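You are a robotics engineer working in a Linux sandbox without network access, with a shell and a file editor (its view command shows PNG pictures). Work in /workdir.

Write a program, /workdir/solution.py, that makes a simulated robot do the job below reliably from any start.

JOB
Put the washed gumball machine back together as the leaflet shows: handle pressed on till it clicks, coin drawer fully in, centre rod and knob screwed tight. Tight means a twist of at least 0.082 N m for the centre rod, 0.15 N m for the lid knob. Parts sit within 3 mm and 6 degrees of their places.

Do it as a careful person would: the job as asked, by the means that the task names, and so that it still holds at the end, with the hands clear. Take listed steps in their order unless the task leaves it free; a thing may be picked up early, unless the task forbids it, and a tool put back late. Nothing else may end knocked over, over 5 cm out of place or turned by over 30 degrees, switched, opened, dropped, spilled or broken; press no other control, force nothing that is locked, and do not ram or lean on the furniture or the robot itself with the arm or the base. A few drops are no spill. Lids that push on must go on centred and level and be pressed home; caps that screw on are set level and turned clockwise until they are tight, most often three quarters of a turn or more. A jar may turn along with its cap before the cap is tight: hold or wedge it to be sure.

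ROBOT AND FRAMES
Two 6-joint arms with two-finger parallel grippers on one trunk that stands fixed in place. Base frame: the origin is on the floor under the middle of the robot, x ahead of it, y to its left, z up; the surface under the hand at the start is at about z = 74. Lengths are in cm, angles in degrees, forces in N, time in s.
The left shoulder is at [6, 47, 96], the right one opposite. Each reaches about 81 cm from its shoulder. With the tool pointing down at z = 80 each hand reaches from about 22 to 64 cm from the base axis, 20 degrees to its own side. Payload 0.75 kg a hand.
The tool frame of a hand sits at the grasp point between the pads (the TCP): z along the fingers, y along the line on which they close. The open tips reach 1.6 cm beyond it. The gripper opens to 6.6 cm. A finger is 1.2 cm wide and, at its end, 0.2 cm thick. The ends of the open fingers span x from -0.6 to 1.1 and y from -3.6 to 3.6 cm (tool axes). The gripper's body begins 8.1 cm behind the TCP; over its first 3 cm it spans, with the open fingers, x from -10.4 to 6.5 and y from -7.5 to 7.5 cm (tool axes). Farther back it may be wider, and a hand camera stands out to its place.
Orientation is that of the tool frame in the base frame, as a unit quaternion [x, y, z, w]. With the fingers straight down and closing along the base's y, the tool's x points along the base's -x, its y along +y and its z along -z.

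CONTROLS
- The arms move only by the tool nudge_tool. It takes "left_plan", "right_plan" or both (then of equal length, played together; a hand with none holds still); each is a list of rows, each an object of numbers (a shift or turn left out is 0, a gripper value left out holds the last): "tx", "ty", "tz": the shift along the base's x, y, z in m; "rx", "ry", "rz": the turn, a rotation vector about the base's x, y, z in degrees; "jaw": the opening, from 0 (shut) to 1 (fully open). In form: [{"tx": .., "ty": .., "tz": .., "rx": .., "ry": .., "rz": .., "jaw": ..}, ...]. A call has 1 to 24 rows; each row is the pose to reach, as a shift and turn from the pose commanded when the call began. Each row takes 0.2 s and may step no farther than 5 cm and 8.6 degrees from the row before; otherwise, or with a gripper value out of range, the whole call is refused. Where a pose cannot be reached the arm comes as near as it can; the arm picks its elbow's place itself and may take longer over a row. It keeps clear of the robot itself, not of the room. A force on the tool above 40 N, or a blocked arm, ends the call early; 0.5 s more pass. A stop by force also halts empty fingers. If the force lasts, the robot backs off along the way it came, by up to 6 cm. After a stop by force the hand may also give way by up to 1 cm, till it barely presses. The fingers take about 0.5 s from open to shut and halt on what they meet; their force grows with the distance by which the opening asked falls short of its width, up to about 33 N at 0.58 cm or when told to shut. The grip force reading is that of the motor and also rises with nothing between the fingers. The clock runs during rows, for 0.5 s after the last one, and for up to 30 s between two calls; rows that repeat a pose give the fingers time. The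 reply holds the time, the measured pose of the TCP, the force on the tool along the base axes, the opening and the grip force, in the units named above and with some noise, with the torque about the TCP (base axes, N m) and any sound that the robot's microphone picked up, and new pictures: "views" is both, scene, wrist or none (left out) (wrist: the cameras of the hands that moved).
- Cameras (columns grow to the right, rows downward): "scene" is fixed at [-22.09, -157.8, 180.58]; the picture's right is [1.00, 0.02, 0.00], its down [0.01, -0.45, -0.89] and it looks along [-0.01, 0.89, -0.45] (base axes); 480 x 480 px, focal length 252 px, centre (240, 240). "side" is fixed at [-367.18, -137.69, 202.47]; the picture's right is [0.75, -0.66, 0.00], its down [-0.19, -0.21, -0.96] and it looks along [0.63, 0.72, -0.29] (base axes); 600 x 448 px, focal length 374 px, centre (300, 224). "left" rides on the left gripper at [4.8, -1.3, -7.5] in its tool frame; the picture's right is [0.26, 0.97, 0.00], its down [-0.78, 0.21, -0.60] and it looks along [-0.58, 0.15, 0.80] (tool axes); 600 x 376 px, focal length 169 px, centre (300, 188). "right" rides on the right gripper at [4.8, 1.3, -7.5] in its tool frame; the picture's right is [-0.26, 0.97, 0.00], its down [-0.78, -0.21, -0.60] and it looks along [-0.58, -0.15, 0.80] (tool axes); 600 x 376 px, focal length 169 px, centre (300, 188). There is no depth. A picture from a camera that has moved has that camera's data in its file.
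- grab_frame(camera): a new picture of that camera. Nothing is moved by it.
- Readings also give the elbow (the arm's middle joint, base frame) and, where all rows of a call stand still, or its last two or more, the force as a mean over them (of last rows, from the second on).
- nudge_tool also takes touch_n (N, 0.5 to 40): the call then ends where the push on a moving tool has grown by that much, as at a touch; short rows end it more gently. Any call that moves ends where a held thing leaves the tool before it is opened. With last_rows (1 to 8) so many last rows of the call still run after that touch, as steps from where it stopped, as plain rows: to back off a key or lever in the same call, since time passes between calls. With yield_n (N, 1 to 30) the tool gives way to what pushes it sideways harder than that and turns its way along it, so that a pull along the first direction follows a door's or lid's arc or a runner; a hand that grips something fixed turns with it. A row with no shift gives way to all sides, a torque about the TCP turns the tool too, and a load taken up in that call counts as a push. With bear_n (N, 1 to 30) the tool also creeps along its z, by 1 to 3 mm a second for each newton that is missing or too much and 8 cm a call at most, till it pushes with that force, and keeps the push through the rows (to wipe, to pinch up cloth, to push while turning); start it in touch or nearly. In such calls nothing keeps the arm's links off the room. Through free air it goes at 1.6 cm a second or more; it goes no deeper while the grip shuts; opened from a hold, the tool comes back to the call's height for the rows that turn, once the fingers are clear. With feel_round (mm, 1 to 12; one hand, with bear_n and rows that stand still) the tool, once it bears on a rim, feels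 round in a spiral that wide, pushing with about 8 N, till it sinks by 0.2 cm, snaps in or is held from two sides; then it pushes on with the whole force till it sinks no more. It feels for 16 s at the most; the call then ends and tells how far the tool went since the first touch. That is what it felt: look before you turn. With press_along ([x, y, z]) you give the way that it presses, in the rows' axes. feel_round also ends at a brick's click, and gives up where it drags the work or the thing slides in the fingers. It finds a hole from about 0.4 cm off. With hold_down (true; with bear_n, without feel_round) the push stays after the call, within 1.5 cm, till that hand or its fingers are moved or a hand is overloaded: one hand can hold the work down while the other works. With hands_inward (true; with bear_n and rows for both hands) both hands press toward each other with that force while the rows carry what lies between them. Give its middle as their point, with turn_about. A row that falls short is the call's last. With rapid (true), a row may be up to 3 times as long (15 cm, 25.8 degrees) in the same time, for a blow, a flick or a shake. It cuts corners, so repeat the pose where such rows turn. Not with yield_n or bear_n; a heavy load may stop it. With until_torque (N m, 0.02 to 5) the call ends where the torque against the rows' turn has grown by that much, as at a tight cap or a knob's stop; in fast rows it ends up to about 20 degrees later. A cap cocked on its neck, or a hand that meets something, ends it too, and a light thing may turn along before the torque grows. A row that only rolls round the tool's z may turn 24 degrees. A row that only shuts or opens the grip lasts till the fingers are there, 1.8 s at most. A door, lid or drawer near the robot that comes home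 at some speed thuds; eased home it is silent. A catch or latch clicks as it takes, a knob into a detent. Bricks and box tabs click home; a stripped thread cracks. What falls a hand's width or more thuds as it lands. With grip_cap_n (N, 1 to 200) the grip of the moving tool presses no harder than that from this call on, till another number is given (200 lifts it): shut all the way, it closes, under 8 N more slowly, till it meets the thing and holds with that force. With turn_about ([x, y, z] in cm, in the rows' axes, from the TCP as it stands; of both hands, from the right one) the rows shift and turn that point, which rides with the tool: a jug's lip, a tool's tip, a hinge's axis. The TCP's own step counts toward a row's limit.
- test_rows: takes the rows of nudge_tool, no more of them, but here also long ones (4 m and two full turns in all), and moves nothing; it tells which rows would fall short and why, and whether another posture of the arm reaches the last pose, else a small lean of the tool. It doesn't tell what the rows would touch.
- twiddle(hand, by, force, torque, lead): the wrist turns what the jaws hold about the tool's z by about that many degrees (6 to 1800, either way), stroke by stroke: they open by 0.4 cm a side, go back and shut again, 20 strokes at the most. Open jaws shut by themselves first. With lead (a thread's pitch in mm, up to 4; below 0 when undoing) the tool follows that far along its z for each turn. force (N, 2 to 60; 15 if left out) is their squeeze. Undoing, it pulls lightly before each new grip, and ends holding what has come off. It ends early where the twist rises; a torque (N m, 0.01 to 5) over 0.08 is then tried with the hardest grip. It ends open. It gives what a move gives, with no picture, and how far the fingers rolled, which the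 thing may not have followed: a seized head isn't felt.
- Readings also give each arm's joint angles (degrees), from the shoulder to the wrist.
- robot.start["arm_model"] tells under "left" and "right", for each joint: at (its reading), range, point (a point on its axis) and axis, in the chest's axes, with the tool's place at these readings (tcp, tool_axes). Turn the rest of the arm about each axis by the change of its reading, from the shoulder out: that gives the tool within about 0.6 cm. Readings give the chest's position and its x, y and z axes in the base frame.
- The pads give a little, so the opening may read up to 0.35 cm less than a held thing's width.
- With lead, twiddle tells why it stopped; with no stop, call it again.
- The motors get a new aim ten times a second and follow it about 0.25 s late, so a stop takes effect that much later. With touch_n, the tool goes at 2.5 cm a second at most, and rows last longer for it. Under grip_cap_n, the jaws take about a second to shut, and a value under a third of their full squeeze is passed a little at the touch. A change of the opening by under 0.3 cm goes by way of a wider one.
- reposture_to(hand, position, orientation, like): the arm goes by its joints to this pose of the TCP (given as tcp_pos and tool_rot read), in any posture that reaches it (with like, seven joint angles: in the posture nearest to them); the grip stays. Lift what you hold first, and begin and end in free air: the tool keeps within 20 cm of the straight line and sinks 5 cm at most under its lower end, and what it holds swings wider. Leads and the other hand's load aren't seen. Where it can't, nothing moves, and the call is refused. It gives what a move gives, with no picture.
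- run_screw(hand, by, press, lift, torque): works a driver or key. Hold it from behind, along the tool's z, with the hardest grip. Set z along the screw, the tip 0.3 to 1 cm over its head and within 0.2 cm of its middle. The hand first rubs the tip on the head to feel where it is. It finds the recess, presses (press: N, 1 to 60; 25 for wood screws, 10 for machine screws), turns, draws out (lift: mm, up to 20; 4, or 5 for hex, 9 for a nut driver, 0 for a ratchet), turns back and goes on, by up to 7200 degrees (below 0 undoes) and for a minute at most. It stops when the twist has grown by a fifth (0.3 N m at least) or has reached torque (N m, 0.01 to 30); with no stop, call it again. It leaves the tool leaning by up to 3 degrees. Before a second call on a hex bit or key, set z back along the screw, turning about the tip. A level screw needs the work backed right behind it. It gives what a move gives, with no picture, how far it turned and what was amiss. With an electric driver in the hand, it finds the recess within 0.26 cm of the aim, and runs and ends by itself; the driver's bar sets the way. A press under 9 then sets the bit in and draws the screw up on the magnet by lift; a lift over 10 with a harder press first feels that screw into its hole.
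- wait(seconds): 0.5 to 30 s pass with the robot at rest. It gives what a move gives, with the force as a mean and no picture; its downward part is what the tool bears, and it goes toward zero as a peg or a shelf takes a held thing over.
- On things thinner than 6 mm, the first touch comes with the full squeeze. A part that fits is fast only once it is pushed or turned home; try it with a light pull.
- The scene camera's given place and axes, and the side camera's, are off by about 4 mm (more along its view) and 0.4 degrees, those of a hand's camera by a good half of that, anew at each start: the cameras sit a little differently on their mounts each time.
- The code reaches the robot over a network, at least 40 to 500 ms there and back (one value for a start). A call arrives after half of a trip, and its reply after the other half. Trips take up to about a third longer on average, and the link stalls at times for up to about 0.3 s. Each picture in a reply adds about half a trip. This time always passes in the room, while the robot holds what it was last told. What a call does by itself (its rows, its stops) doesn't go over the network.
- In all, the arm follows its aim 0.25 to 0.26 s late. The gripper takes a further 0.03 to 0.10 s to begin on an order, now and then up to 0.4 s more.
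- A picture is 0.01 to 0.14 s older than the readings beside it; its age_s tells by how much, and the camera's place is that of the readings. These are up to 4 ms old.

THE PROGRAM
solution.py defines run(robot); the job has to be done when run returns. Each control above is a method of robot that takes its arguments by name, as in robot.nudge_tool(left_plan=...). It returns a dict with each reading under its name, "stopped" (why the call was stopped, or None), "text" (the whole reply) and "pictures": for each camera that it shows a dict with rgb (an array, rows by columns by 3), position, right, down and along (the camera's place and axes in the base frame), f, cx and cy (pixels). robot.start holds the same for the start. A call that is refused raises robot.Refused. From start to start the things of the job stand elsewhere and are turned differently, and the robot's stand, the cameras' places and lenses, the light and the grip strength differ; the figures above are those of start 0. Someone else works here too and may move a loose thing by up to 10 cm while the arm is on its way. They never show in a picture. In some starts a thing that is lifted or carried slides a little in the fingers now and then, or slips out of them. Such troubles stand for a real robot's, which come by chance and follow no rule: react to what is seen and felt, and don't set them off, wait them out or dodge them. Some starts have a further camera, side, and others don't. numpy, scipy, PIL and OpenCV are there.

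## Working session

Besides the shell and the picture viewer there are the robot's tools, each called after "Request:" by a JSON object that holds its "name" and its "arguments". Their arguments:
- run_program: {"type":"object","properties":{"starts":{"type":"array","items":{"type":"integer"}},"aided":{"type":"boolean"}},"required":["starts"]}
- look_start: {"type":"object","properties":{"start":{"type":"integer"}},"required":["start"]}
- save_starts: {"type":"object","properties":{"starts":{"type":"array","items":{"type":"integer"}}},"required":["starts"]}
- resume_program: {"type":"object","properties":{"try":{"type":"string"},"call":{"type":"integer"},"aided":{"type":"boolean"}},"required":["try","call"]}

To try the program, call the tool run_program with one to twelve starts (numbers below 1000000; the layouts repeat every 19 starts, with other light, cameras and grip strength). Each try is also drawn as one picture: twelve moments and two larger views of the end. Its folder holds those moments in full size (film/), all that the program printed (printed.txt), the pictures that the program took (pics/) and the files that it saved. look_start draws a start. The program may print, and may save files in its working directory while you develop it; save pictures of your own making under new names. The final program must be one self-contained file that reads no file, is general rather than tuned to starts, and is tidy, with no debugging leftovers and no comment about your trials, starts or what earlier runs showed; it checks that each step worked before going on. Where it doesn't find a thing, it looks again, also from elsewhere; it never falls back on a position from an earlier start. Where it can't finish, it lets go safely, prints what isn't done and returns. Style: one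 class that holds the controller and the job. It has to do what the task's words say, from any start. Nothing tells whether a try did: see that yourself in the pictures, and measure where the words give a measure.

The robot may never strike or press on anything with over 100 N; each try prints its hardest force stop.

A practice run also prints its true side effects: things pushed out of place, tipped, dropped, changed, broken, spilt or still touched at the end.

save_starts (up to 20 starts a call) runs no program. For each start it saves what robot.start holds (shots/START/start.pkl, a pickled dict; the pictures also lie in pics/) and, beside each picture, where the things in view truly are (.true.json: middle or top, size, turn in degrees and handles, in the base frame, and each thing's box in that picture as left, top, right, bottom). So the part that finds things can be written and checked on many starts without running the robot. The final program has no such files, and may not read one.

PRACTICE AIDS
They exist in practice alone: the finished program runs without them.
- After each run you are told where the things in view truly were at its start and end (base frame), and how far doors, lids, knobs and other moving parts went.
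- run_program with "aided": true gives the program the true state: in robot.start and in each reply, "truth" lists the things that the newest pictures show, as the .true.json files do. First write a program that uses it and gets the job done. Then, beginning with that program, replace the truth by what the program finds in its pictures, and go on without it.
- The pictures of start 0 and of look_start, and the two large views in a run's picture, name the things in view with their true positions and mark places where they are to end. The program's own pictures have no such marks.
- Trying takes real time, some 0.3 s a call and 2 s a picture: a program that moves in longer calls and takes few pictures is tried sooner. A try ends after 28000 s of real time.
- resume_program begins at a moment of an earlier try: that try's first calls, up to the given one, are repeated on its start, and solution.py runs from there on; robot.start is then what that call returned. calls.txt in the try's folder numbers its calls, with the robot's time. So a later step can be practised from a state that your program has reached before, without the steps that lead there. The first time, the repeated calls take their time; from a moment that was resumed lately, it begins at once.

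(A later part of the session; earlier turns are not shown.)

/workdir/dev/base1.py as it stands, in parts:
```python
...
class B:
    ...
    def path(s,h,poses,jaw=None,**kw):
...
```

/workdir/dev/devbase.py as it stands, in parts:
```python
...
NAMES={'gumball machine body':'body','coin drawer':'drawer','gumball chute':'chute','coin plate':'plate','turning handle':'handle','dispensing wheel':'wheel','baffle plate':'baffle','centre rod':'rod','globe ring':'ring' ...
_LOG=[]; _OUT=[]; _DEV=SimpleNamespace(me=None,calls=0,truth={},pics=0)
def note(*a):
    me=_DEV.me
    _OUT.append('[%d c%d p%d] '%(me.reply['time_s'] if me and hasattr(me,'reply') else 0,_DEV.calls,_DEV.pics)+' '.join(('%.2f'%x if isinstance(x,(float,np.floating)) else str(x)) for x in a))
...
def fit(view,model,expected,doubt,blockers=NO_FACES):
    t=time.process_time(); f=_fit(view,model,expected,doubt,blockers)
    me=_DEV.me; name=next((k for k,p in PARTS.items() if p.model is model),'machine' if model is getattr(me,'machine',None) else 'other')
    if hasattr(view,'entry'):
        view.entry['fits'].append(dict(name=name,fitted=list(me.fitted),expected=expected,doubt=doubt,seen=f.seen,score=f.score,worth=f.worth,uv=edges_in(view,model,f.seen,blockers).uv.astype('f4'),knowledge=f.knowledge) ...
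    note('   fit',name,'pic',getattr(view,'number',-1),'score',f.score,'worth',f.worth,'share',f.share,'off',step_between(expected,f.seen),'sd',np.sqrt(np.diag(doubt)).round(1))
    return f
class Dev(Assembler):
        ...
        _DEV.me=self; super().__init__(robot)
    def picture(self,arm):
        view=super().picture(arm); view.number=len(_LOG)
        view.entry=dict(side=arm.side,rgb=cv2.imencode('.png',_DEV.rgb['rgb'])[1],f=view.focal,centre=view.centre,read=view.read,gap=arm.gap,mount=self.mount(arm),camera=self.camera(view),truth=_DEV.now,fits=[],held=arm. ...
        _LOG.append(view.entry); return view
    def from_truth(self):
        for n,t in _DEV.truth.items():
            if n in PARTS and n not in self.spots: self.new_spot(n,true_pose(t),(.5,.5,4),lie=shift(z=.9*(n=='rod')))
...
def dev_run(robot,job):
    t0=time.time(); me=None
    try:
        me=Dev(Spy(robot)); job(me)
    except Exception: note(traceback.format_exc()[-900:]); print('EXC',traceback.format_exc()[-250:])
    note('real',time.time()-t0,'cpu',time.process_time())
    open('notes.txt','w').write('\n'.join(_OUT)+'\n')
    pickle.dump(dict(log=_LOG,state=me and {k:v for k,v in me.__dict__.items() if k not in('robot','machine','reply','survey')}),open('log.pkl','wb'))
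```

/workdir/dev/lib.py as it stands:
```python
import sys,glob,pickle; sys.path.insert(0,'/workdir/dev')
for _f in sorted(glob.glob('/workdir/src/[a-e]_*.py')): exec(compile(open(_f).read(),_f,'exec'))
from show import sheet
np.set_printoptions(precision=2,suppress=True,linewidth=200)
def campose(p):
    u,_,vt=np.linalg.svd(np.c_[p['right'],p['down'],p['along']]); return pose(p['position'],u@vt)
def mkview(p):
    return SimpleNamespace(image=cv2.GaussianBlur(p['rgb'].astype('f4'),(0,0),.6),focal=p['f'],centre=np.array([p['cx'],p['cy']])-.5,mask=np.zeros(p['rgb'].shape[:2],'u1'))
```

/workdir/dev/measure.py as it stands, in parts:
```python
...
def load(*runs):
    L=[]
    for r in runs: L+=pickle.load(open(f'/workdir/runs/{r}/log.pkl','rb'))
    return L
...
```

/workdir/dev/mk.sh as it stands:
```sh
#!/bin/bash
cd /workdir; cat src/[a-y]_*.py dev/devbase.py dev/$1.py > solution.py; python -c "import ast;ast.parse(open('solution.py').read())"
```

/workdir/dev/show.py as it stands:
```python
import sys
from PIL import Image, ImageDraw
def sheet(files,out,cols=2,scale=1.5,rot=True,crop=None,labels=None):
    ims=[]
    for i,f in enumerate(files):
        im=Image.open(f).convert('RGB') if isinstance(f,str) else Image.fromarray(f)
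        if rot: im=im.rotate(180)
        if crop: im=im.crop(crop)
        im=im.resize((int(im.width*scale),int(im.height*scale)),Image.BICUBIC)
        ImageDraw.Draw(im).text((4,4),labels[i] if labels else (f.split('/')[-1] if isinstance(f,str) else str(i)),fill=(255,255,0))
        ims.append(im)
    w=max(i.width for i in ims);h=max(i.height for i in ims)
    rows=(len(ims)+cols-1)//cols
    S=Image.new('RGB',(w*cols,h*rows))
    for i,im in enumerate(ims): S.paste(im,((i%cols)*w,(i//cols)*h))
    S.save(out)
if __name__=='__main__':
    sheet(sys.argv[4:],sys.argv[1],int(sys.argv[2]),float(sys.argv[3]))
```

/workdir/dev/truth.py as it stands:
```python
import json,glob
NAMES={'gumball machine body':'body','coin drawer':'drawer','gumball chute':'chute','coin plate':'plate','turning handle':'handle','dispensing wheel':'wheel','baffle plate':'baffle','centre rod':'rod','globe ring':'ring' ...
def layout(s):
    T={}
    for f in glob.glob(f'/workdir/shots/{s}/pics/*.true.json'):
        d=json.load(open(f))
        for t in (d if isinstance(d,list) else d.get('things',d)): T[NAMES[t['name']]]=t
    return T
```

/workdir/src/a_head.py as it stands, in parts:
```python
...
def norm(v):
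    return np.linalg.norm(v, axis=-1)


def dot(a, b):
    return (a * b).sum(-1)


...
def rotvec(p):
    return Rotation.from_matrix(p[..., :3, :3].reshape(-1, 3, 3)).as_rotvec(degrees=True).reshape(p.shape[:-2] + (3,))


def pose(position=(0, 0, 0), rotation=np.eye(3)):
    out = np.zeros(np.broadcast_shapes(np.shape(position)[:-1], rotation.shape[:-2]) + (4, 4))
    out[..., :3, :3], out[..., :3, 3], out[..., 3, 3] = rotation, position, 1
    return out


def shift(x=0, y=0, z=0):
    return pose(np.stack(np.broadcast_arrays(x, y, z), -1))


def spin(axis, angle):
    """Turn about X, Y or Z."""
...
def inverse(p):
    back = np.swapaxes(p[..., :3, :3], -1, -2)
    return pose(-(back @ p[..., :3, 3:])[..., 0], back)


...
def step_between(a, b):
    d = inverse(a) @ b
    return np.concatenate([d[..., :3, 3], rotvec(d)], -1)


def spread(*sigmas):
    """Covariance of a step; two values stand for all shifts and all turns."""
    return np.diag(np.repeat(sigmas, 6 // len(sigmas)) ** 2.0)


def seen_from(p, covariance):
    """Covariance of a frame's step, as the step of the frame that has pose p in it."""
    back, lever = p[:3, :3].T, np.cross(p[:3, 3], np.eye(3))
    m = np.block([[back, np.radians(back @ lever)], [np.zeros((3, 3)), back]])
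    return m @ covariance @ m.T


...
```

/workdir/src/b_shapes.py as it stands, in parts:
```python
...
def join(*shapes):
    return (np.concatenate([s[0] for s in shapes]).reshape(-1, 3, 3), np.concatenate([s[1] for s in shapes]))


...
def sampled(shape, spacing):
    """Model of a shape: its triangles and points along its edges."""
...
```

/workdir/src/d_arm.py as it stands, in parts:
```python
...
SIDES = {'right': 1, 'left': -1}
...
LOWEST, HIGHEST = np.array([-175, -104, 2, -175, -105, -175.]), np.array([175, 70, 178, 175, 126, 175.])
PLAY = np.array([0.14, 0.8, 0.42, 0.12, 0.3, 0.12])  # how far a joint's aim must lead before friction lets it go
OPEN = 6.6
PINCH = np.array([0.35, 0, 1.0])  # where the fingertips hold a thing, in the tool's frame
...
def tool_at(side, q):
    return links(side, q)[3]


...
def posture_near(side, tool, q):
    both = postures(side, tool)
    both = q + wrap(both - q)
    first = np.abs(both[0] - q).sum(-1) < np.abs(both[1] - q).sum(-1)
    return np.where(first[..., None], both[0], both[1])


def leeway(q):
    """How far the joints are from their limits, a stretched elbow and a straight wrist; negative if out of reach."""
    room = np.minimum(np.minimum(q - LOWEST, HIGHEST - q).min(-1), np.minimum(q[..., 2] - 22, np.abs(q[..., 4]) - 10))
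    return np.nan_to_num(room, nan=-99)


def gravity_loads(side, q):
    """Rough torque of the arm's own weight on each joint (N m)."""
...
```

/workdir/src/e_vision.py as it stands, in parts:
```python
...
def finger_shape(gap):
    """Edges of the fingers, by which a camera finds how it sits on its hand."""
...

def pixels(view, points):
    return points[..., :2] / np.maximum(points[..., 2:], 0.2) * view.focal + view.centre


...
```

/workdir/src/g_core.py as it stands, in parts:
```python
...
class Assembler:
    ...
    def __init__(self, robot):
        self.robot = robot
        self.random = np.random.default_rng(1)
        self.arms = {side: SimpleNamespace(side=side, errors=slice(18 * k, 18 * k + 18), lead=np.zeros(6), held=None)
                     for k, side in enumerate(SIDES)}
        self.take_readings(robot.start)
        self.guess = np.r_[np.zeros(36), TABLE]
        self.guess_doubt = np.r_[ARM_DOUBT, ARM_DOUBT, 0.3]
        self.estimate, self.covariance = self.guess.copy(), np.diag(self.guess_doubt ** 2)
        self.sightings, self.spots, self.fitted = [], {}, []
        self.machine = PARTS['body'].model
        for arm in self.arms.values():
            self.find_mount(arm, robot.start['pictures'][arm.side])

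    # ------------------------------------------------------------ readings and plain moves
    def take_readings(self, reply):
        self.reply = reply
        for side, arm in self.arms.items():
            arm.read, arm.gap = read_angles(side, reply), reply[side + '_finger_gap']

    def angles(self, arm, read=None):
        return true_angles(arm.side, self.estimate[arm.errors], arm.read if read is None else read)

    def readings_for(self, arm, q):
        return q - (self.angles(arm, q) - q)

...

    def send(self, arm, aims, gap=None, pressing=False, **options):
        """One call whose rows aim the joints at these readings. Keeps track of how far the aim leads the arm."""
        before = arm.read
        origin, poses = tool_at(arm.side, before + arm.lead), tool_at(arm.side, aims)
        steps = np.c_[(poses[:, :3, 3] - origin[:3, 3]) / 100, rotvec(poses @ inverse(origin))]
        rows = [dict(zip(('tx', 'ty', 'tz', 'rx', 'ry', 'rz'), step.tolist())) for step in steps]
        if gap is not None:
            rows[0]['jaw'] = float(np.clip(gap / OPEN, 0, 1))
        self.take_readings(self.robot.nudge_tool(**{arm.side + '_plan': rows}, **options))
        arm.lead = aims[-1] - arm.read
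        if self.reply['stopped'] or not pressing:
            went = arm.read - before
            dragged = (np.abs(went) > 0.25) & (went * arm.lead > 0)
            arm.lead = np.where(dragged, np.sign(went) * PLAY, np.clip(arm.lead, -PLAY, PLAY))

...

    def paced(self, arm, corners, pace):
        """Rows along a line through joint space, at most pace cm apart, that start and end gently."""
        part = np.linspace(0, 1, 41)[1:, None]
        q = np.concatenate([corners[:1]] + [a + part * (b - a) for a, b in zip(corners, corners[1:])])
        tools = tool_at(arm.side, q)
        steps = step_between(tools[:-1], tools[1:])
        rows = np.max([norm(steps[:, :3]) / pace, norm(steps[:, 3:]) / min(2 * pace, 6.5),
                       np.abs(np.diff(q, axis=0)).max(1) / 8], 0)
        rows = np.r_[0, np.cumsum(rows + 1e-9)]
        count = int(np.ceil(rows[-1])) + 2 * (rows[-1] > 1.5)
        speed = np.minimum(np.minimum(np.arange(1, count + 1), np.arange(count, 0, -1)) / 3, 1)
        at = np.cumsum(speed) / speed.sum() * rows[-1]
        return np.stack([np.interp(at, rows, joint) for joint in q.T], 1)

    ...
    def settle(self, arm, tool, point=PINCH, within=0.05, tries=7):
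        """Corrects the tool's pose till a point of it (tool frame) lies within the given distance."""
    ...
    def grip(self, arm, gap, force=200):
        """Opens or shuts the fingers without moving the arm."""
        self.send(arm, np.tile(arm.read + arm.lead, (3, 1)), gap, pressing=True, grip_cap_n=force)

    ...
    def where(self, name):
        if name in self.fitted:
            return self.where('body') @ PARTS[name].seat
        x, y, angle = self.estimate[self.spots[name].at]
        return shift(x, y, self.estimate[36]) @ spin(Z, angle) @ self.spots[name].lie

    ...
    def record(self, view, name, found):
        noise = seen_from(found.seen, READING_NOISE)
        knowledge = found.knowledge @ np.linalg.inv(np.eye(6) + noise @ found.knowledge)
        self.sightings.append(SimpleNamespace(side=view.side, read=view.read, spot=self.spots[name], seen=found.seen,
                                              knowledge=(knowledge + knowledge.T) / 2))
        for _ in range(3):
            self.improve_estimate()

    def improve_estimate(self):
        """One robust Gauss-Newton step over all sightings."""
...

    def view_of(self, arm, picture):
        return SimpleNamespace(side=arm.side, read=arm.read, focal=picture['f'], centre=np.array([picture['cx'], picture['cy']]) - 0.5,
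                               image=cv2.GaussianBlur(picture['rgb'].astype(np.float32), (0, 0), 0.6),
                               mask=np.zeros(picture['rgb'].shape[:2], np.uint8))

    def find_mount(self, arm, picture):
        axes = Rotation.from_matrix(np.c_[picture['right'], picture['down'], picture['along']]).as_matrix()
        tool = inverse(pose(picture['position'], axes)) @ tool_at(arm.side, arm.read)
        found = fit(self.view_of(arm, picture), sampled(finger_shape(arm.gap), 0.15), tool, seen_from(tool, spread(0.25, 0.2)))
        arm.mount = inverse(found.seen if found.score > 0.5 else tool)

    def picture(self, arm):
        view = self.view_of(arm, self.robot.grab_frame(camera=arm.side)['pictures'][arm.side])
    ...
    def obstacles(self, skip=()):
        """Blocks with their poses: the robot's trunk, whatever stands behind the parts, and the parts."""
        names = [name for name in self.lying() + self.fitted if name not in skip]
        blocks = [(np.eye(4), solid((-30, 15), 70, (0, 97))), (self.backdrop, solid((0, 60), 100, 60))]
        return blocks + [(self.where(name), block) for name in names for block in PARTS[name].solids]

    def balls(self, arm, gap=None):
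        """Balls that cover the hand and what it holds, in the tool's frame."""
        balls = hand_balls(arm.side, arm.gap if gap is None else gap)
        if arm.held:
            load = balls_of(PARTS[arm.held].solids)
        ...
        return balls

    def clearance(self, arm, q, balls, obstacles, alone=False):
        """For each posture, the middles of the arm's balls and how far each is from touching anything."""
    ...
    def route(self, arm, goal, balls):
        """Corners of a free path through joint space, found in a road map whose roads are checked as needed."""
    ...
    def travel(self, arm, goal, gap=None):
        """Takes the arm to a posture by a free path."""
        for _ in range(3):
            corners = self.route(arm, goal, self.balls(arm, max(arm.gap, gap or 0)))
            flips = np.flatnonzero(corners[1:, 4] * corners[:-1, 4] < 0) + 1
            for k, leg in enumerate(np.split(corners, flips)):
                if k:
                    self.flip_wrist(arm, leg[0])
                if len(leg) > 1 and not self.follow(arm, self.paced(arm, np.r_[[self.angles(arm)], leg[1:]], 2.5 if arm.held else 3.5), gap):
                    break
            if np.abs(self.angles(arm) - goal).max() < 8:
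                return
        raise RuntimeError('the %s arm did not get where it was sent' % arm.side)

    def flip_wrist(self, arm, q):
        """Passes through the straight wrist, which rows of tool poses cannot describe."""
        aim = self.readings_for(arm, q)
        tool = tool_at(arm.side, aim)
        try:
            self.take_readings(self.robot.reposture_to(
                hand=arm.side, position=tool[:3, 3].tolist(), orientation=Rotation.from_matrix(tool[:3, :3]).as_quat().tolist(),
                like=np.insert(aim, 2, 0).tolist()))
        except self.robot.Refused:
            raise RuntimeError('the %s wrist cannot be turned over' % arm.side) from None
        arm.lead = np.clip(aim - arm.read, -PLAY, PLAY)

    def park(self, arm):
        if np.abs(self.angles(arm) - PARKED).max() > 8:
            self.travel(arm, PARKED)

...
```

```bash
cd /workdir && python - <<'E'
import re
p='src/g_core.py'; s=open(p).read()
a=s.index("    def send(self"); b=s.index("    def paced(self")
s=s[:a]+'''    def command(self, control, arm, **arguments):
        """Calls a control that moves the arm by itself, after which its aim is known only roughly."""
        self.take_readings(getattr(self.robot, control)(**arguments))
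        arm.aim, arm.aim_known = arm.read + self.slack(arm, arm.read), False

    def send(self, arm, aims, gap=None, **options):
        """Rows that aim the joints at these readings. Tells whether they ran to their end."""
        corners = np.r_[[arm.aim], aims]
        poses = tool_at(arm.side, corners)
        steps = step_between(poses[:-1], poses[1:])
        pieces = np.maximum(norm(steps[:, :3]) / 4.8, norm(steps[:, 3:]) / 8.3).astype(int) + 1
        aims = np.concatenate([np.linspace(a, b, n + 1)[1:] for a, b, n in zip(corners, aims, pieces)])
        for rows in np.array_split(aims, -(-len(aims) // 24)):
            origin, poses = tool_at(arm.side, arm.aim), tool_at(arm.side, rows)
            steps = np.c_[(poses[:, :3, 3] - origin[:3, 3]) / 100, rotvec(poses @ inverse(origin))]
            plan = [dict(zip(('tx', 'ty', 'tz', 'rx', 'ry', 'rz'), step.tolist())) for step in steps]
            if gap is not None:
                plan[0]['jaw'], gap = float(np.clip(gap / OPEN, 0, 1)), None
            known = arm.aim_known
            self.command('nudge_tool', arm, **{arm.side + '_plan': plan}, **options)
            if self.reply['stopped']:
                return False
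            arm.aim, arm.aim_known = rows[-1], known
        return True

    def slack(self, arm, q):
        """By how much the joints' aim must differ from their readings for the arm to bear only itself."""
        return arm.friction[:, 0] + DROOP * gravity_loads(arm.side, q)

    def follow(self, arm, path, gap=None, free=True):
        """Moves through rows of joint angles, each aim leading by the friction that the joint has to overcome."""
        readings, way, ways = self.readings_for(arm, path), np.zeros(6), []
        steps = np.diff(np.r_[[arm.read], readings], axis=0)
        for step, ahead in zip(steps, np.cumsum(steps[::-1], 0)[::-1]):
            way = np.where(np.abs(step) + np.abs(ahead) > 0.03, np.sign(step), way)
            ways.append(way)
        aims = readings + self.slack(arm, readings) + np.array(ways) * arm.friction[:, 1]
        rest = readings[-1] + self.slack(arm, readings[-1])
        done = self.send(arm, np.r_[aims, aims[-1:], aims[-1:], [rest]], gap)
        if done and free:
            self.learn_friction(arm, way, readings[-1] - arm.read, np.abs(steps).sum(0))
        return done

    def learn_friction(self, arm, way, shortfall, distance):
        """Kalman step for the middle and half width of each joint's dead band."""
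        doubt = arm.friction_doubt + np.diag([1, 0.3]) * (PLAY ** 2 * (0.004 + 0.03 * min(distance.max() / 20, 1)))[:, None, None]
        slope = np.stack([np.abs(way), way], 1)
        cross = (doubt @ slope[..., None])[..., 0]
        gain = cross / (dot(slope, cross) + 0.08 ** 2 + (0.1 * min(distance.max() / 10, 1)) ** 2)[:, None]
        arm.friction += gain * np.clip(shortfall, -0.6, 0.6)[:, None]
        arm.friction[:, 1] = np.clip(arm.friction[:, 1], 0.2 * PLAY, 2 * PLAY)
        arm.friction_doubt = doubt - gain[:, :, None] * cross[:, None]

'''+s[b:]
s=s.replace('''        self.arms = {side: SimpleNamespace(side=side, errors=slice(18 * k, 18 * k + 18), lead=np.zeros(6), held=None)
                     for k, side in enumerate(SIDES)}''','''        self.arms = {side: SimpleNamespace(side=side, errors=slice(18 * k, 18 * k + 18), held=None, friction=np.c_[np.zeros(6), PLAY],
                                           friction_doubt=np.diag([0.25, 0.1]) * PLAY[:, None, None] ** 2)
                     for k, side in enumerate(SIDES)}''')
s=s.replace('''            self.find_mount(arm, robot.start['pictures'][arm.side])
''','''            arm.aim, arm.aim_known = arm.read, False
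            self.find_mount(arm, robot.start['pictures'][arm.side])
''')
s=s.replace('''        self.send(arm, np.tile(arm.read + arm.lead, (3, 1)), gap, pressing=True, grip_cap_n=force)''','''        self.send(arm, np.tile(arm.aim, (3, 1)), gap, grip_cap_n=force)''')
a=s.index("    def view_of(self"); b=s.index("    def picture(self")
s=s[:a]+'''    def view_of(self, arm, picture):
        return SimpleNamespace(side=arm.side, read=posture_near(arm.side, given_pose(picture) @ arm.given_tool, arm.read),
                               focal=picture['f'], centre=np.array([picture['cx'], picture['cy']]) - 0.5,
                               image=cv2.GaussianBlur(picture['rgb'].astype(np.float32), (0, 0), 0.6),
                               mask=np.zeros(picture['rgb'].shape[:2], np.uint8))

    def find_mount(self, arm, picture):
        tool = arm.given_tool = inverse(given_pose(picture)) @ tool_at(arm.side, arm.read)
        found = fit(self.view_of(arm, picture), sampled(finger_shape(arm.gap), 0.15), tool, seen_from(tool, spread(0.25, 0.2)))
        arm.mount = inverse(found.seen if found.score > 0.5 else tool)

'''+s[b:]
s=s.replace('''        for _ in range(3):
            corners = self.route(''','''        for _ in range(3):
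            corners = self.route(''')
s=s.replace('''                if k:
                    self.flip_wrist(arm, leg[0])''','''                if k:
                    self.reposture(arm, leg[0])''')
s=s.replace('''            if np.abs(self.angles(arm) - goal).max() < 8:
                return
''','''            if np.abs(self.angles(arm) - goal).max() < 8:
                return
''')
a=s.index("    def flip_wrist(self"); b=s.index("    def park(self")
s=s[:a]+'''    def reposture(self, arm, q):
        """Goes by the joints, which passes the straight wrist and leaves the aim exactly known."""
        aim = self.readings_for(arm, q)
        aim += self.slack(arm, aim)
        tool = tool_at(arm.side, aim)
        try:
            self.command('reposture_to', arm, hand=arm.side, position=tool[:3, 3].tolist(),
                         orientation=Rotation.from_matrix(tool[:3, :3]).as_quat().tolist(), like=np.insert(aim, 2, 0).tolist())
        except self.robot.Refused:
            raise RuntimeError('the %s arm cannot change its posture' % arm.side) from None
        if not self.reply['stopped']:
            arm.aim, arm.aim_known = aim, True

'''+s[b:]
s=s.replace('''        for _ in range(3):
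            corners = self.route(''','''        for _ in range(3):
            if not arm.aim_known:
                self.reposture(arm, self.angles(arm))
            corners = self.route(''')
open(p,'w').write(s)
p='src/d_arm.py'; s=open(p).read()
s=s.replace("PLAY = np.array([0.14, 0.8, 0.42, 0.12, 0.3, 0.12])  # how far a joint's aim must lead before friction lets it go",
"PLAY = np.array([0.2, 1.0, 0.55, 0.25, 0.35, 0.22])  # how far a joint's aim must lead before friction lets it go\nDROOP = np.array([0, -0.2, -0.12, -0.2, -0.2, 0])  # how far it must lead for each N m of the arm's weight")
open(p,'w').write(s)
p='src/e_vision.py'; s=open(p).read()
s=s.replace('''def pixels(view''','''def given_pose(picture):
    return pose(picture['position'], Rotation.from_matrix(np.c_[picture['right'], picture['down'], picture['along']]).as_matrix())


def pixels(view''')
open(p,'w').write(s)
p='dev/devbase.py'; s=open(p).read()
s=s.replace(",lead=arm.lead.copy())",",lead=arm.aim-arm.read)")
s=s.replace("if k not in('robot','machine','reply','survey')}","if k not in('robot','machine','reply','survey') and not callable(v)}")
s=s.replace("_LOG=[];","_LOG=[]; _REC=[];").replace("dict(log=_LOG,","dict(log=_LOG,rec=_REC,")
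s=s.replace("    def from_truth(self):","""    def learn_friction(self,arm,way,shortfall,distance):
        _REC.append(dict(side=arm.side,way=way,short=shortfall,dist=distance,read=arm.read,fr=arm.friction.copy(),g=gravity_loads(arm.side,arm.read),held=arm.held)); super().learn_friction(arm,way,shortfall,distance)
    def from_truth(self):""")
open(p,'w').write(s)
E
cat > dev/x3.py <<'E'
def job(me):
    me.backdrop=shift(92,0,74)@spin(Y,25)
    me.from_truth(); R,L=me.arms['right'],me.arms['left']
    me.park(L)
    for arm in (R,L):
        for n in range(5):
            while 1:
                q=me.random.uniform([0,-20,60,-50,40,-120],[60,40,120,50,100,120]); 
                if leeway(q)>10 and me.clearance(arm,q[None],me.balls(arm),me.obstacles())[1].min()>4 and tool_at(arm.side,q)[2,3]<100: break
            me.travel(arm,q); note(arm.side,q,'err',me.angles(arm)-q)
            for k in range(3):
                T=me.tool(arm)@pose(me.random.normal(size=3)*.4); c=_DEV.calls
                me.settle(arm,T); note('  settle',_DEV.calls-c,step_between(me.tool(arm)@pose(PINCH),T@pose(PINCH)))
            r=arm.read; me.take_readings(me.robot.wait(seconds=3)); note('   after wait',arm.read-r, arm.friction.T.ravel())
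        me.park(arm)
def run(robot): dev_run(robot,job)
E
dev/mk.sh x3 && export OMP_NUM_THREADS=1 && python dev/fake.py 0 && tail -3 /tmp/notes.txt
```

```text
[91 c88 p0]   settle 2 [ 0.    0.   -0.03  0.44  0.14 -0.01]
[91 c89 p0]    after wait [0. 0. 0. 0. 0. 0.] [-0.    1.36  0.38 -0.05 -0.03  0.    0.2   1.31  0.64  0.28  0.36  0.22]
[96 c91 p0] real 3.69 cpu 4.16
```

Request:
{"name": "run_program", "arguments": {"starts": [0,1], "aided": true}}

```text
start 0: the program ran to its end; ended at 277 s after 145 calls; force stops 0; side effects: none; picture: runs/010_start0/film.png
truly, at the start (base frame, cm): gumball machine body middle [43.9, -4.8, 78.5], turned -8.0 degrees; coin drawer middle [36.2, -29.2, 75.3], turned -167.0 degrees; gumball chute middle [62.3, 0.1, 75.7], turned 102.0 degrees; coin plate middle [45.8, -16.7, 74.8], turned -74.0 degrees; dispensing wheel middle [36.5, 14.1, 75.0], turned -152.0 degrees; baffle plate middle [61.0, -30.3, 74.7], turned 98.0 degrees; globe ring middle [58.9, 29.9, 74.8], turned 136.0 degrees; gumball globe middle [55.9, 14.1, 79.0], turned 1.0 degrees; globe lid middle [37.7, 40.3, 75.1], turned 162.0 degrees; turning handle middle [62.7, -18.0, 75.2], turned 129.0 degrees; centre rod middle [47.3, -26.9, 81.9], turned -68.0 degrees; rod rest middle [47.3, -26.9, 75.5], turned -68.0 degrees
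truly, at the end (base frame, cm): gumball machine body middle [43.9, -4.8, 78.5], turned -8.0 degrees; coin drawer middle [36.2, -29.2, 75.3], turned -167.0 degrees; gumball chute middle [62.3, 0.1, 75.7], turned 102.0 degrees; coin plate middle [45.8, -16.7, 74.8], turned -74.0 degrees; dispensing wheel middle [36.5, 14.1, 75.0], turned -152.0 degrees; baffle plate middle [61.0, -30.3, 74.7], turned 98.0 degrees; globe ring middle [58.9, 29.9, 74.8], turned 136.0 degrees; gumball globe middle [55.9, 14.1, 79.0], turned 1.0 degrees; globe lid middle [37.7, 40.3, 75.1], turned 162.0 degrees; turning handle middle [62.7, -18.0, 75.2], turned 129.0 degrees; centre rod middle [47.3, -26.9, 81.9], turned -68.0 degrees; lid knob middle [53.7, -7.2, 74.9], turned 40.0 degrees; folded teal t-shirt middle [42.1, 64.0, 77.1], turned -89.0 degrees

start 1: the program ran to its end; ended at 344 s after 195 calls; force stops 0; side effects: none; picture: runs/010_start1/film.png
truly, at the start (base frame, cm): gumball machine body middle [40.5, 5.6, 78.5], turned -139.0 degrees; coin drawer middle [43.8, -11.2, 75.3], turned -169.0 degrees; gumball chute middle [55.4, 6.7, 75.7], turned 26.0 degrees; coin plate middle [29.6, -19.0, 74.8], turned 173.0 degrees; dispensing wheel middle [30.7, 28.6, 75.0], turned 9.0 degrees; baffle plate middle [52.1, -28.1, 74.7], turned 128.0 degrees; globe ring middle [59.6, 44.6, 74.8], turned -105.0 degrees; gumball globe middle [60.3, 19.7, 79.0], turned -74.0 degrees; globe lid middle [44.7, 28.4, 75.1], turned -75.0 degrees; turning handle middle [36.1, -14.9, 75.2], turned 62.0 degrees; centre rod middle [62.7, -7.6, 81.9], turned -98.0 degrees; lid knob middle [35.2, -34.6, 74.9], turned 117.0 degrees
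truly, at the end (base frame, cm): gumball machine body middle [40.5, 5.6, 78.5], turned -139.0 degrees; coin drawer middle [43.8, -11.2, 75.3], turned -169.0 degrees; gumball chute middle [55.4, 6.7, 75.7], turned 26.0 degrees; coin plate middle [29.6, -19.0, 74.8], turned 173.0 degrees; dispensing wheel middle [30.7, 28.6, 75.0], turned 9.0 degrees; baffle plate middle [52.1, -28.1, 74.7], turned 128.0 degrees; globe ring middle [59.6, 44.6, 74.8], turned -105.0 degrees; gumball globe middle [60.3, 19.7, 79.0], turned -74.0 degrees; globe lid middle [44.7, 28.4, 75.1], turned -75.0 degrees; turning handle middle [36.1, -14.9, 75.2], turned 62.0 degrees; centre rod middle [62.7, -7.6, 81.9], turned -98.0 degrees; lid knob middle [35.2, -34.6, 74.9], turned 117.0 degrees
```

```bash
cd /workdir && sed -n 3,32p runs/010_start0/notes.txt | cut -d' ' -f4- | cut -c1-150; cat > dev/fr.py <<'E'
exec(open('/workdir/dev/lib.py').read())
for f in glob.glob('/workdir/runs/'+sys.argv[1]+'*/log.pkl'):
    rec=pickle.load(open(f,'rb'))['rec']
    for side in SIDES:
        R=[r for r in rec if r['side']==side and not r['held']]
        if not R: continue
        way,short,dist,g=(np.array([r[k] for r in R]) for k in('way','short','dist','g')); fr=np.array([r['fr'] for r in R])
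        lead=short+fr[:,:,0]+DROOP*g+way*fr[:,:,1]
        print(f[-22:-8],side,len(R))
        for j in range(6):
            m=(way[:,j]!=0)&(dist[:,j]>.1)&(dist[:,j]-way[:,j]*short[:,j]>.04); A=np.c_[np.ones(m.sum()),way[m,j]]
            if j in(1,2,3,4): A=np.c_[A,g[m,j],way[m,j]*np.abs(g[m,j])]
            c=np.linalg.lstsq(A,lead[m,j],rcond=None)[0]; sm=(way[:,j]!=0)&(dist.max(1)<3)
            print('  j',j,m.sum(),'c,play,g,wg',c,'res %.2f'%(lead[m,j]-A@c).std(),'g %.1f..%.1f'%(g[:,j].min(),g[:,j].max()),'small moves: short*way mean %.2f sd %.2f'%((short*way)[sm,j].mean(),short[sm,j].std()))
E
python dev/fr.py 010
```

```text
right [ 57.64   3.61 105.24  14.16  73.59  43.04] err [ 0.03 -0.05  0.12  0.15 -0.12  0.  ]
  settle 7 [0.02 0.02 0.   0.08 0.25 0.05]
  settle 4 [ 0.    0.01  0.    0.26  0.24 -0.03]
  settle 5 [-0.01 -0.04  0.03  0.42  0.25 -0.02]
   after wait [-0.01 -0.01 -0.04  0.    0.    0.  ] [0.04 0.19 0.01 0.05 0.01 0.07 0.23 1.06 0.53 0.15 0.21 0.2 ]
right [ 30.43   8.22 114.91 -49.23  99.43  -6.99] err [ 0.02  0.27 -0.02  0.23 -0.13 -0.18]
  settle 3 [ 0.01 -0.02 -0.    0.14 -0.03  0.02]
  settle 2 [-0.02  0.    0.04  0.11  0.13  0.01]
  settle 1 [-0.02  0.02 -0.02  0.01 -0.37 -0.13]
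   after wait [-0.03 -0.01 -0.08  0.03  0.04  0.02] [ 0.02  0.06  0.07 -0.1  -0.06  0.08  0.2   1.02  0.42  0.19  0.17  0.15]
right [ 11.2   19.52 112.2   23.93  87.33 -57.39] err [-0.02  0.01 -0.01 -0.12 -0.02  0.41]
  settle 2 [ 0.01 -0.03  0.01 -0.24  0.03 -0.07]
  settle 7 [-0.03  0.01  0.03  0.03 -0.07 -0.12]
  settle 6 [-0.04  0.02  0.02  0.07 -0.05  0.12]
   after wait [-0.01 -0.04  0.04  0.03 -0.04 -0.01] [-0.01  0.07  0.07  0.15 -0.02 -0.06  0.21  1.13  0.4   0.18  0.23  0.2 ]
right [  3.06  -0.87 114.39   1.8   72.7   35.89] err [-0.24 -0.2  -0.02  0.17 -0.15 -0.15]
  settle 1 [ 0.03 -0.01 -0.04  0.09  0.11 -0.01]
  settle 2 [-0.01 -0.02 -0.04 -0.39 -0.53 -0.01]
  settle 2 [-0.01 -0.01 -0.   -0.2  -0.42 -0.06]
   after wait [ 0.   -0.18  0.18  0.   -0.09  0.  ] [ 0.02  0.01  0.24  0.06  0.   -0.01  0.2   1.14  0.51  0.22  0.25  0.19]
right [30.49 38.68 77.62 46.28 88.57 12.4 ] err [-0.02 -0.26  0.09 -0.18  0.15  0.19]
  settle 2 [-0.01  0.03 -0.01 -0.06  0.03 -0.07]
  settle 2 [-0.01  0.01 -0.04 -0.15 -0.19 -0.02]
  settle 4 [-0.03 -0.01  0.02 -0.18 -0.31  0.11]
   after wait [-0.01  0.01 -0.06 -0.01  0.03  0.01] [ 0.01  0.26  0.11  0.19 -0.08 -0.09  0.19  1.19  0.55  0.2   0.25  0.2 ]
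left [ 48.93   2.71 102.48  21.97  71.91  26.9 ] err [ 0.14  0.18 -0.43 -0.18 -0.    0.32]
  settle 5 [-0.02 -0.03 -0.    0.03  0.2  -0.11]
  settle 7 [-0.05 -0.07 -0.16 -0.24  0.47  0.08]
  settle 3 [-0.04  0.01  0.    0.13 -0.18 -0.16]
   after wait [-0.04 -0.02 -0.01  0.04  0.05 -0.02] [-0.06  0.03  0.06  0.08 -0.08 -0.03  0.17  0.88  0.4   0.21  0.17  0.16]
uns/010_start0 right 56
  j 0 23 c,play,g,wg [0.02 0.18] res 0.06 g 0.0..0.0 small moves: short*way mean 0.01 sd 0.08
  j 1 14 c,play,g,wg [-0.2   0.72 -0.15  0.06] res 0.10 g 1.1..8.3 small moves: short*way mean 0.09 sd 0.16
  j 2 33 c,play,g,wg [ 0.04  0.18 -0.11  0.09] res 0.12 g 2.4..3.8 small moves: short*way mean 0.01 sd 0.13
  j 3 19 c,play,g,wg [ 0.01  0.15 -0.6   0.05] res 0.06 g -0.5..0.5 small moves: short*way mean -0.01 sd 0.10
  j 4 36 c,play,g,wg [-0.07  0.25 -0.38 -0.04] res 0.10 g -0.5..0.2 small moves: short*way mean 0.00 sd 0.13
  j 5 26 c,play,g,wg [-0.01  0.19] res 0.14 g 0.0..0.0 small moves: short*way mean -0.00 sd 0.11
uns/010_start0 left 76
  j 0 24 c,play,g,wg [-0.07  0.17] res 0.07 g 0.0..0.0 small moves: short*way mean 0.00 sd 0.07
  j 1 18 c,play,g,wg [-0.27  0.32 -0.14  0.11] res 0.18 g 1.1..8.2 small moves: short*way mean -0.02 sd 0.29
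  j 2 42 c,play,g,wg [-0.69  0.62  0.1  -0.08] res 0.18 g 3.1..3.9 small moves: short*way mean -0.02 sd 0.18
  j 3 27 c,play,g,wg [-0.05  0.17 -0.72 -0.04] res 0.08 g -0.5..0.4 small moves: short*way mean 0.00 sd 0.11
  j 4 46 c,play,g,wg [ 0.02  0.23 -0.03 -0.42] res 0.12 g -0.2..0.2 small moves: short*way mean -0.01 sd 0.14
  j 5 35 c,play,g,wg [0.   0.13] res 0.12 g 0.0..0.0 small moves: short*way mean -0.00 sd 0.12
uns/010_start1 right 89
  j 0 19 c,play,g,wg [0.01 0.16] res 0.13 g 0.0..0.0 small moves: short*way mean 0.00 sd 0.06
  j 1 17 c,play,g,wg [ 0.21  0.74 -0.2   0.04] res 0.17 g 1.1..9.4 small moves: short*way mean 0.05 sd 0.17
  j 2 49 c,play,g,wg [-0.43  0.58  0.05 -0.05] res 0.24 g 2.6..4.2 small moves: short*way mean 0.01 sd 0.21
  j 3 33 c,play,g,wg [ 0.03  0.2  -0.88 -0.56] res 0.15 g -0.4..0.3 small moves: short*way mean -0.01 sd 0.19
  j 4 48 c,play,g,wg [-0.08  0.17 -0.53 -0.01] res 0.15 g -0.5..0.3 small moves: short*way mean -0.01 sd 0.17
  j 5 36 c,play,g,wg [0.06 0.04] res 0.26 g 0.0..0.0 small moves: short*way mean -0.00 sd 0.20
uns/010_start1 left 91
  j 0 24 c,play,g,wg [-0.    0.15] res 0.22 g 0.0..0.0 small moves: short*way mean -0.01 sd 0.08
  j 1 19 c,play,g,wg [-0.33  0.32 -0.15  0.09] res 0.18 g 1.1..8.8 small moves: short*way mean 0.07 sd 0.26
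  j 2 57 c,play,g,wg [ 0.22  0.46 -0.11 -0.05] res 0.25 g 2.7..3.8 small moves: short*way mean 0.00 sd 0.23
  j 3 31 c,play,g,wg [-0.05  0.16 -0.65 -0.08] res 0.11 g -0.5..0.4 small moves: short*way mean -0.01 sd 0.13
  j 4 57 c,play,g,wg [-0.03  0.17 -0.52 -0.4 ] res 0.17 g -0.1..0.2 small moves: short*way mean -0.01 sd 0.19
  j 5 46 c,play,g,wg [0.1  0.15] res 0.24 g 0.0..0.0 small moves: short*way mean -0.01 sd 0.20
```

```bash
cd /workdir && python - <<'E'
import sys; sys.path.insert(0,'dev')
from truth import *; import numpy as np
L=[layout(s) for s in range(19)]
for n in NAMES.values():
    o=[]
    for T in L:
        if n in T:
            x,y=T[n]['centre'][:2]; r,l=np.hypot(x-6,y+47),np.hypot(x-6,y-47); o.append('%d%s'%(min(r,l),'rl'[int(l<r)]))
        else: o.append('-')
    print('%-7s'%n,' '.join('%4s'%v for v in o))
print([ (round(T['body']['centre'][0]),round(T['body']['centre'][1])) for T in L])
print([round(min(t['centre'][0] for t in T.values())) for T in L])
print(L[0]['drawer'])
E
```

```text
body     56r  53l  60r  68r  51l  51r  54r  69r  58r  55r  48r  52r  64r  53r  52r  54r  45l  70r  68r
drawer   35r  52r  37r  42r  40l  36r  65r  45r  59r  40r  68r  71r  43r  60r    -  41r  42r  55r  54r
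chute    73l  63l  56l  52l  38l  61l  44r  59r  47l  54l  40l  45l  39r  71r  44l  51r  55r  53r  60l
plate    50r  36r  47r  46l  35r  37r  61r  56r  50r  33r  35r  34r  41r  38r  48r  36r  48r  34r  44r
handle   63r  44r  54l  45r  57l  33r  44r  39r  48r  51r  46l  53l  34r  32r  57r  33r  49r  49r  32r
wheel    44l  30l  43l  40l  33l  54l  51l  42l  59l  40l  40l  48l  54r  54l  51l  48l  56l  58l  48l
baffle   57r  49r  60r  45r  50r  63r  37r  63r  51r  22r  48r  48r    -  67r  34r  47r  43r  43r  55r
rod      45r  69r  54r  49r  45r  65r  52r  60r  73r  40r  54r  58r  54r  48r  65r  52r  42r  56r  50r
ring     55l  53l  64l  54l  60l  47l  51l  58l  55l  58l  59l  61l  57l  63l  62l  61l  45l  51l  45l
globe    59l  60l  58l  60l  48l  65l  64l  63l  76l  70l  54l  68l  66l  72l  69l  64r  69l  67l  64l
lid      32l  42l  42l  31l  25l  40l  37l  37l  46l  36l  31l  32l  42l  47l  36l  31l  48l  38l  31l
knob       -  31r  52r  34r  51r  46r  38r  56r  34r  47r    -  68r  27r  59r  41r  38r  32r  50r  61l
rest     45r    -  54r  49r  45r    -  52r    -    -  40r  54r    -  54r  48r  65r  52r  42r  56r  50r
leaflet    -    -    -    -  83l    -    -    -    -    -    -    -    -    -    -    -    -    -    -
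[(44, -5), (40, 6), (52, -8), (58, -3), (27, 0), (46, -15), (47, -11), (65, -10), (52, -11), (52, -15), (40, -13), (44, -10), (64, -19), (46, -11), (42, -10), (53, -18), (33, 10), (67, -12), (63, -10)]
[36, 30, 35, 28, 27, 33, 34, 34, 38, 27, 27, 31, 32, 38, 31, 30, 30, 33, 34]
{'name': 'coin drawer', 'centre': [36.2, -29.2, 75.3], 'size': [8.1, 4.8, 2.7], 'yaw': -167.0, 'tilt': 0, 'foot_top_z': [74.0, 76.7], 'box': [0, 17, 65, 84]}
```

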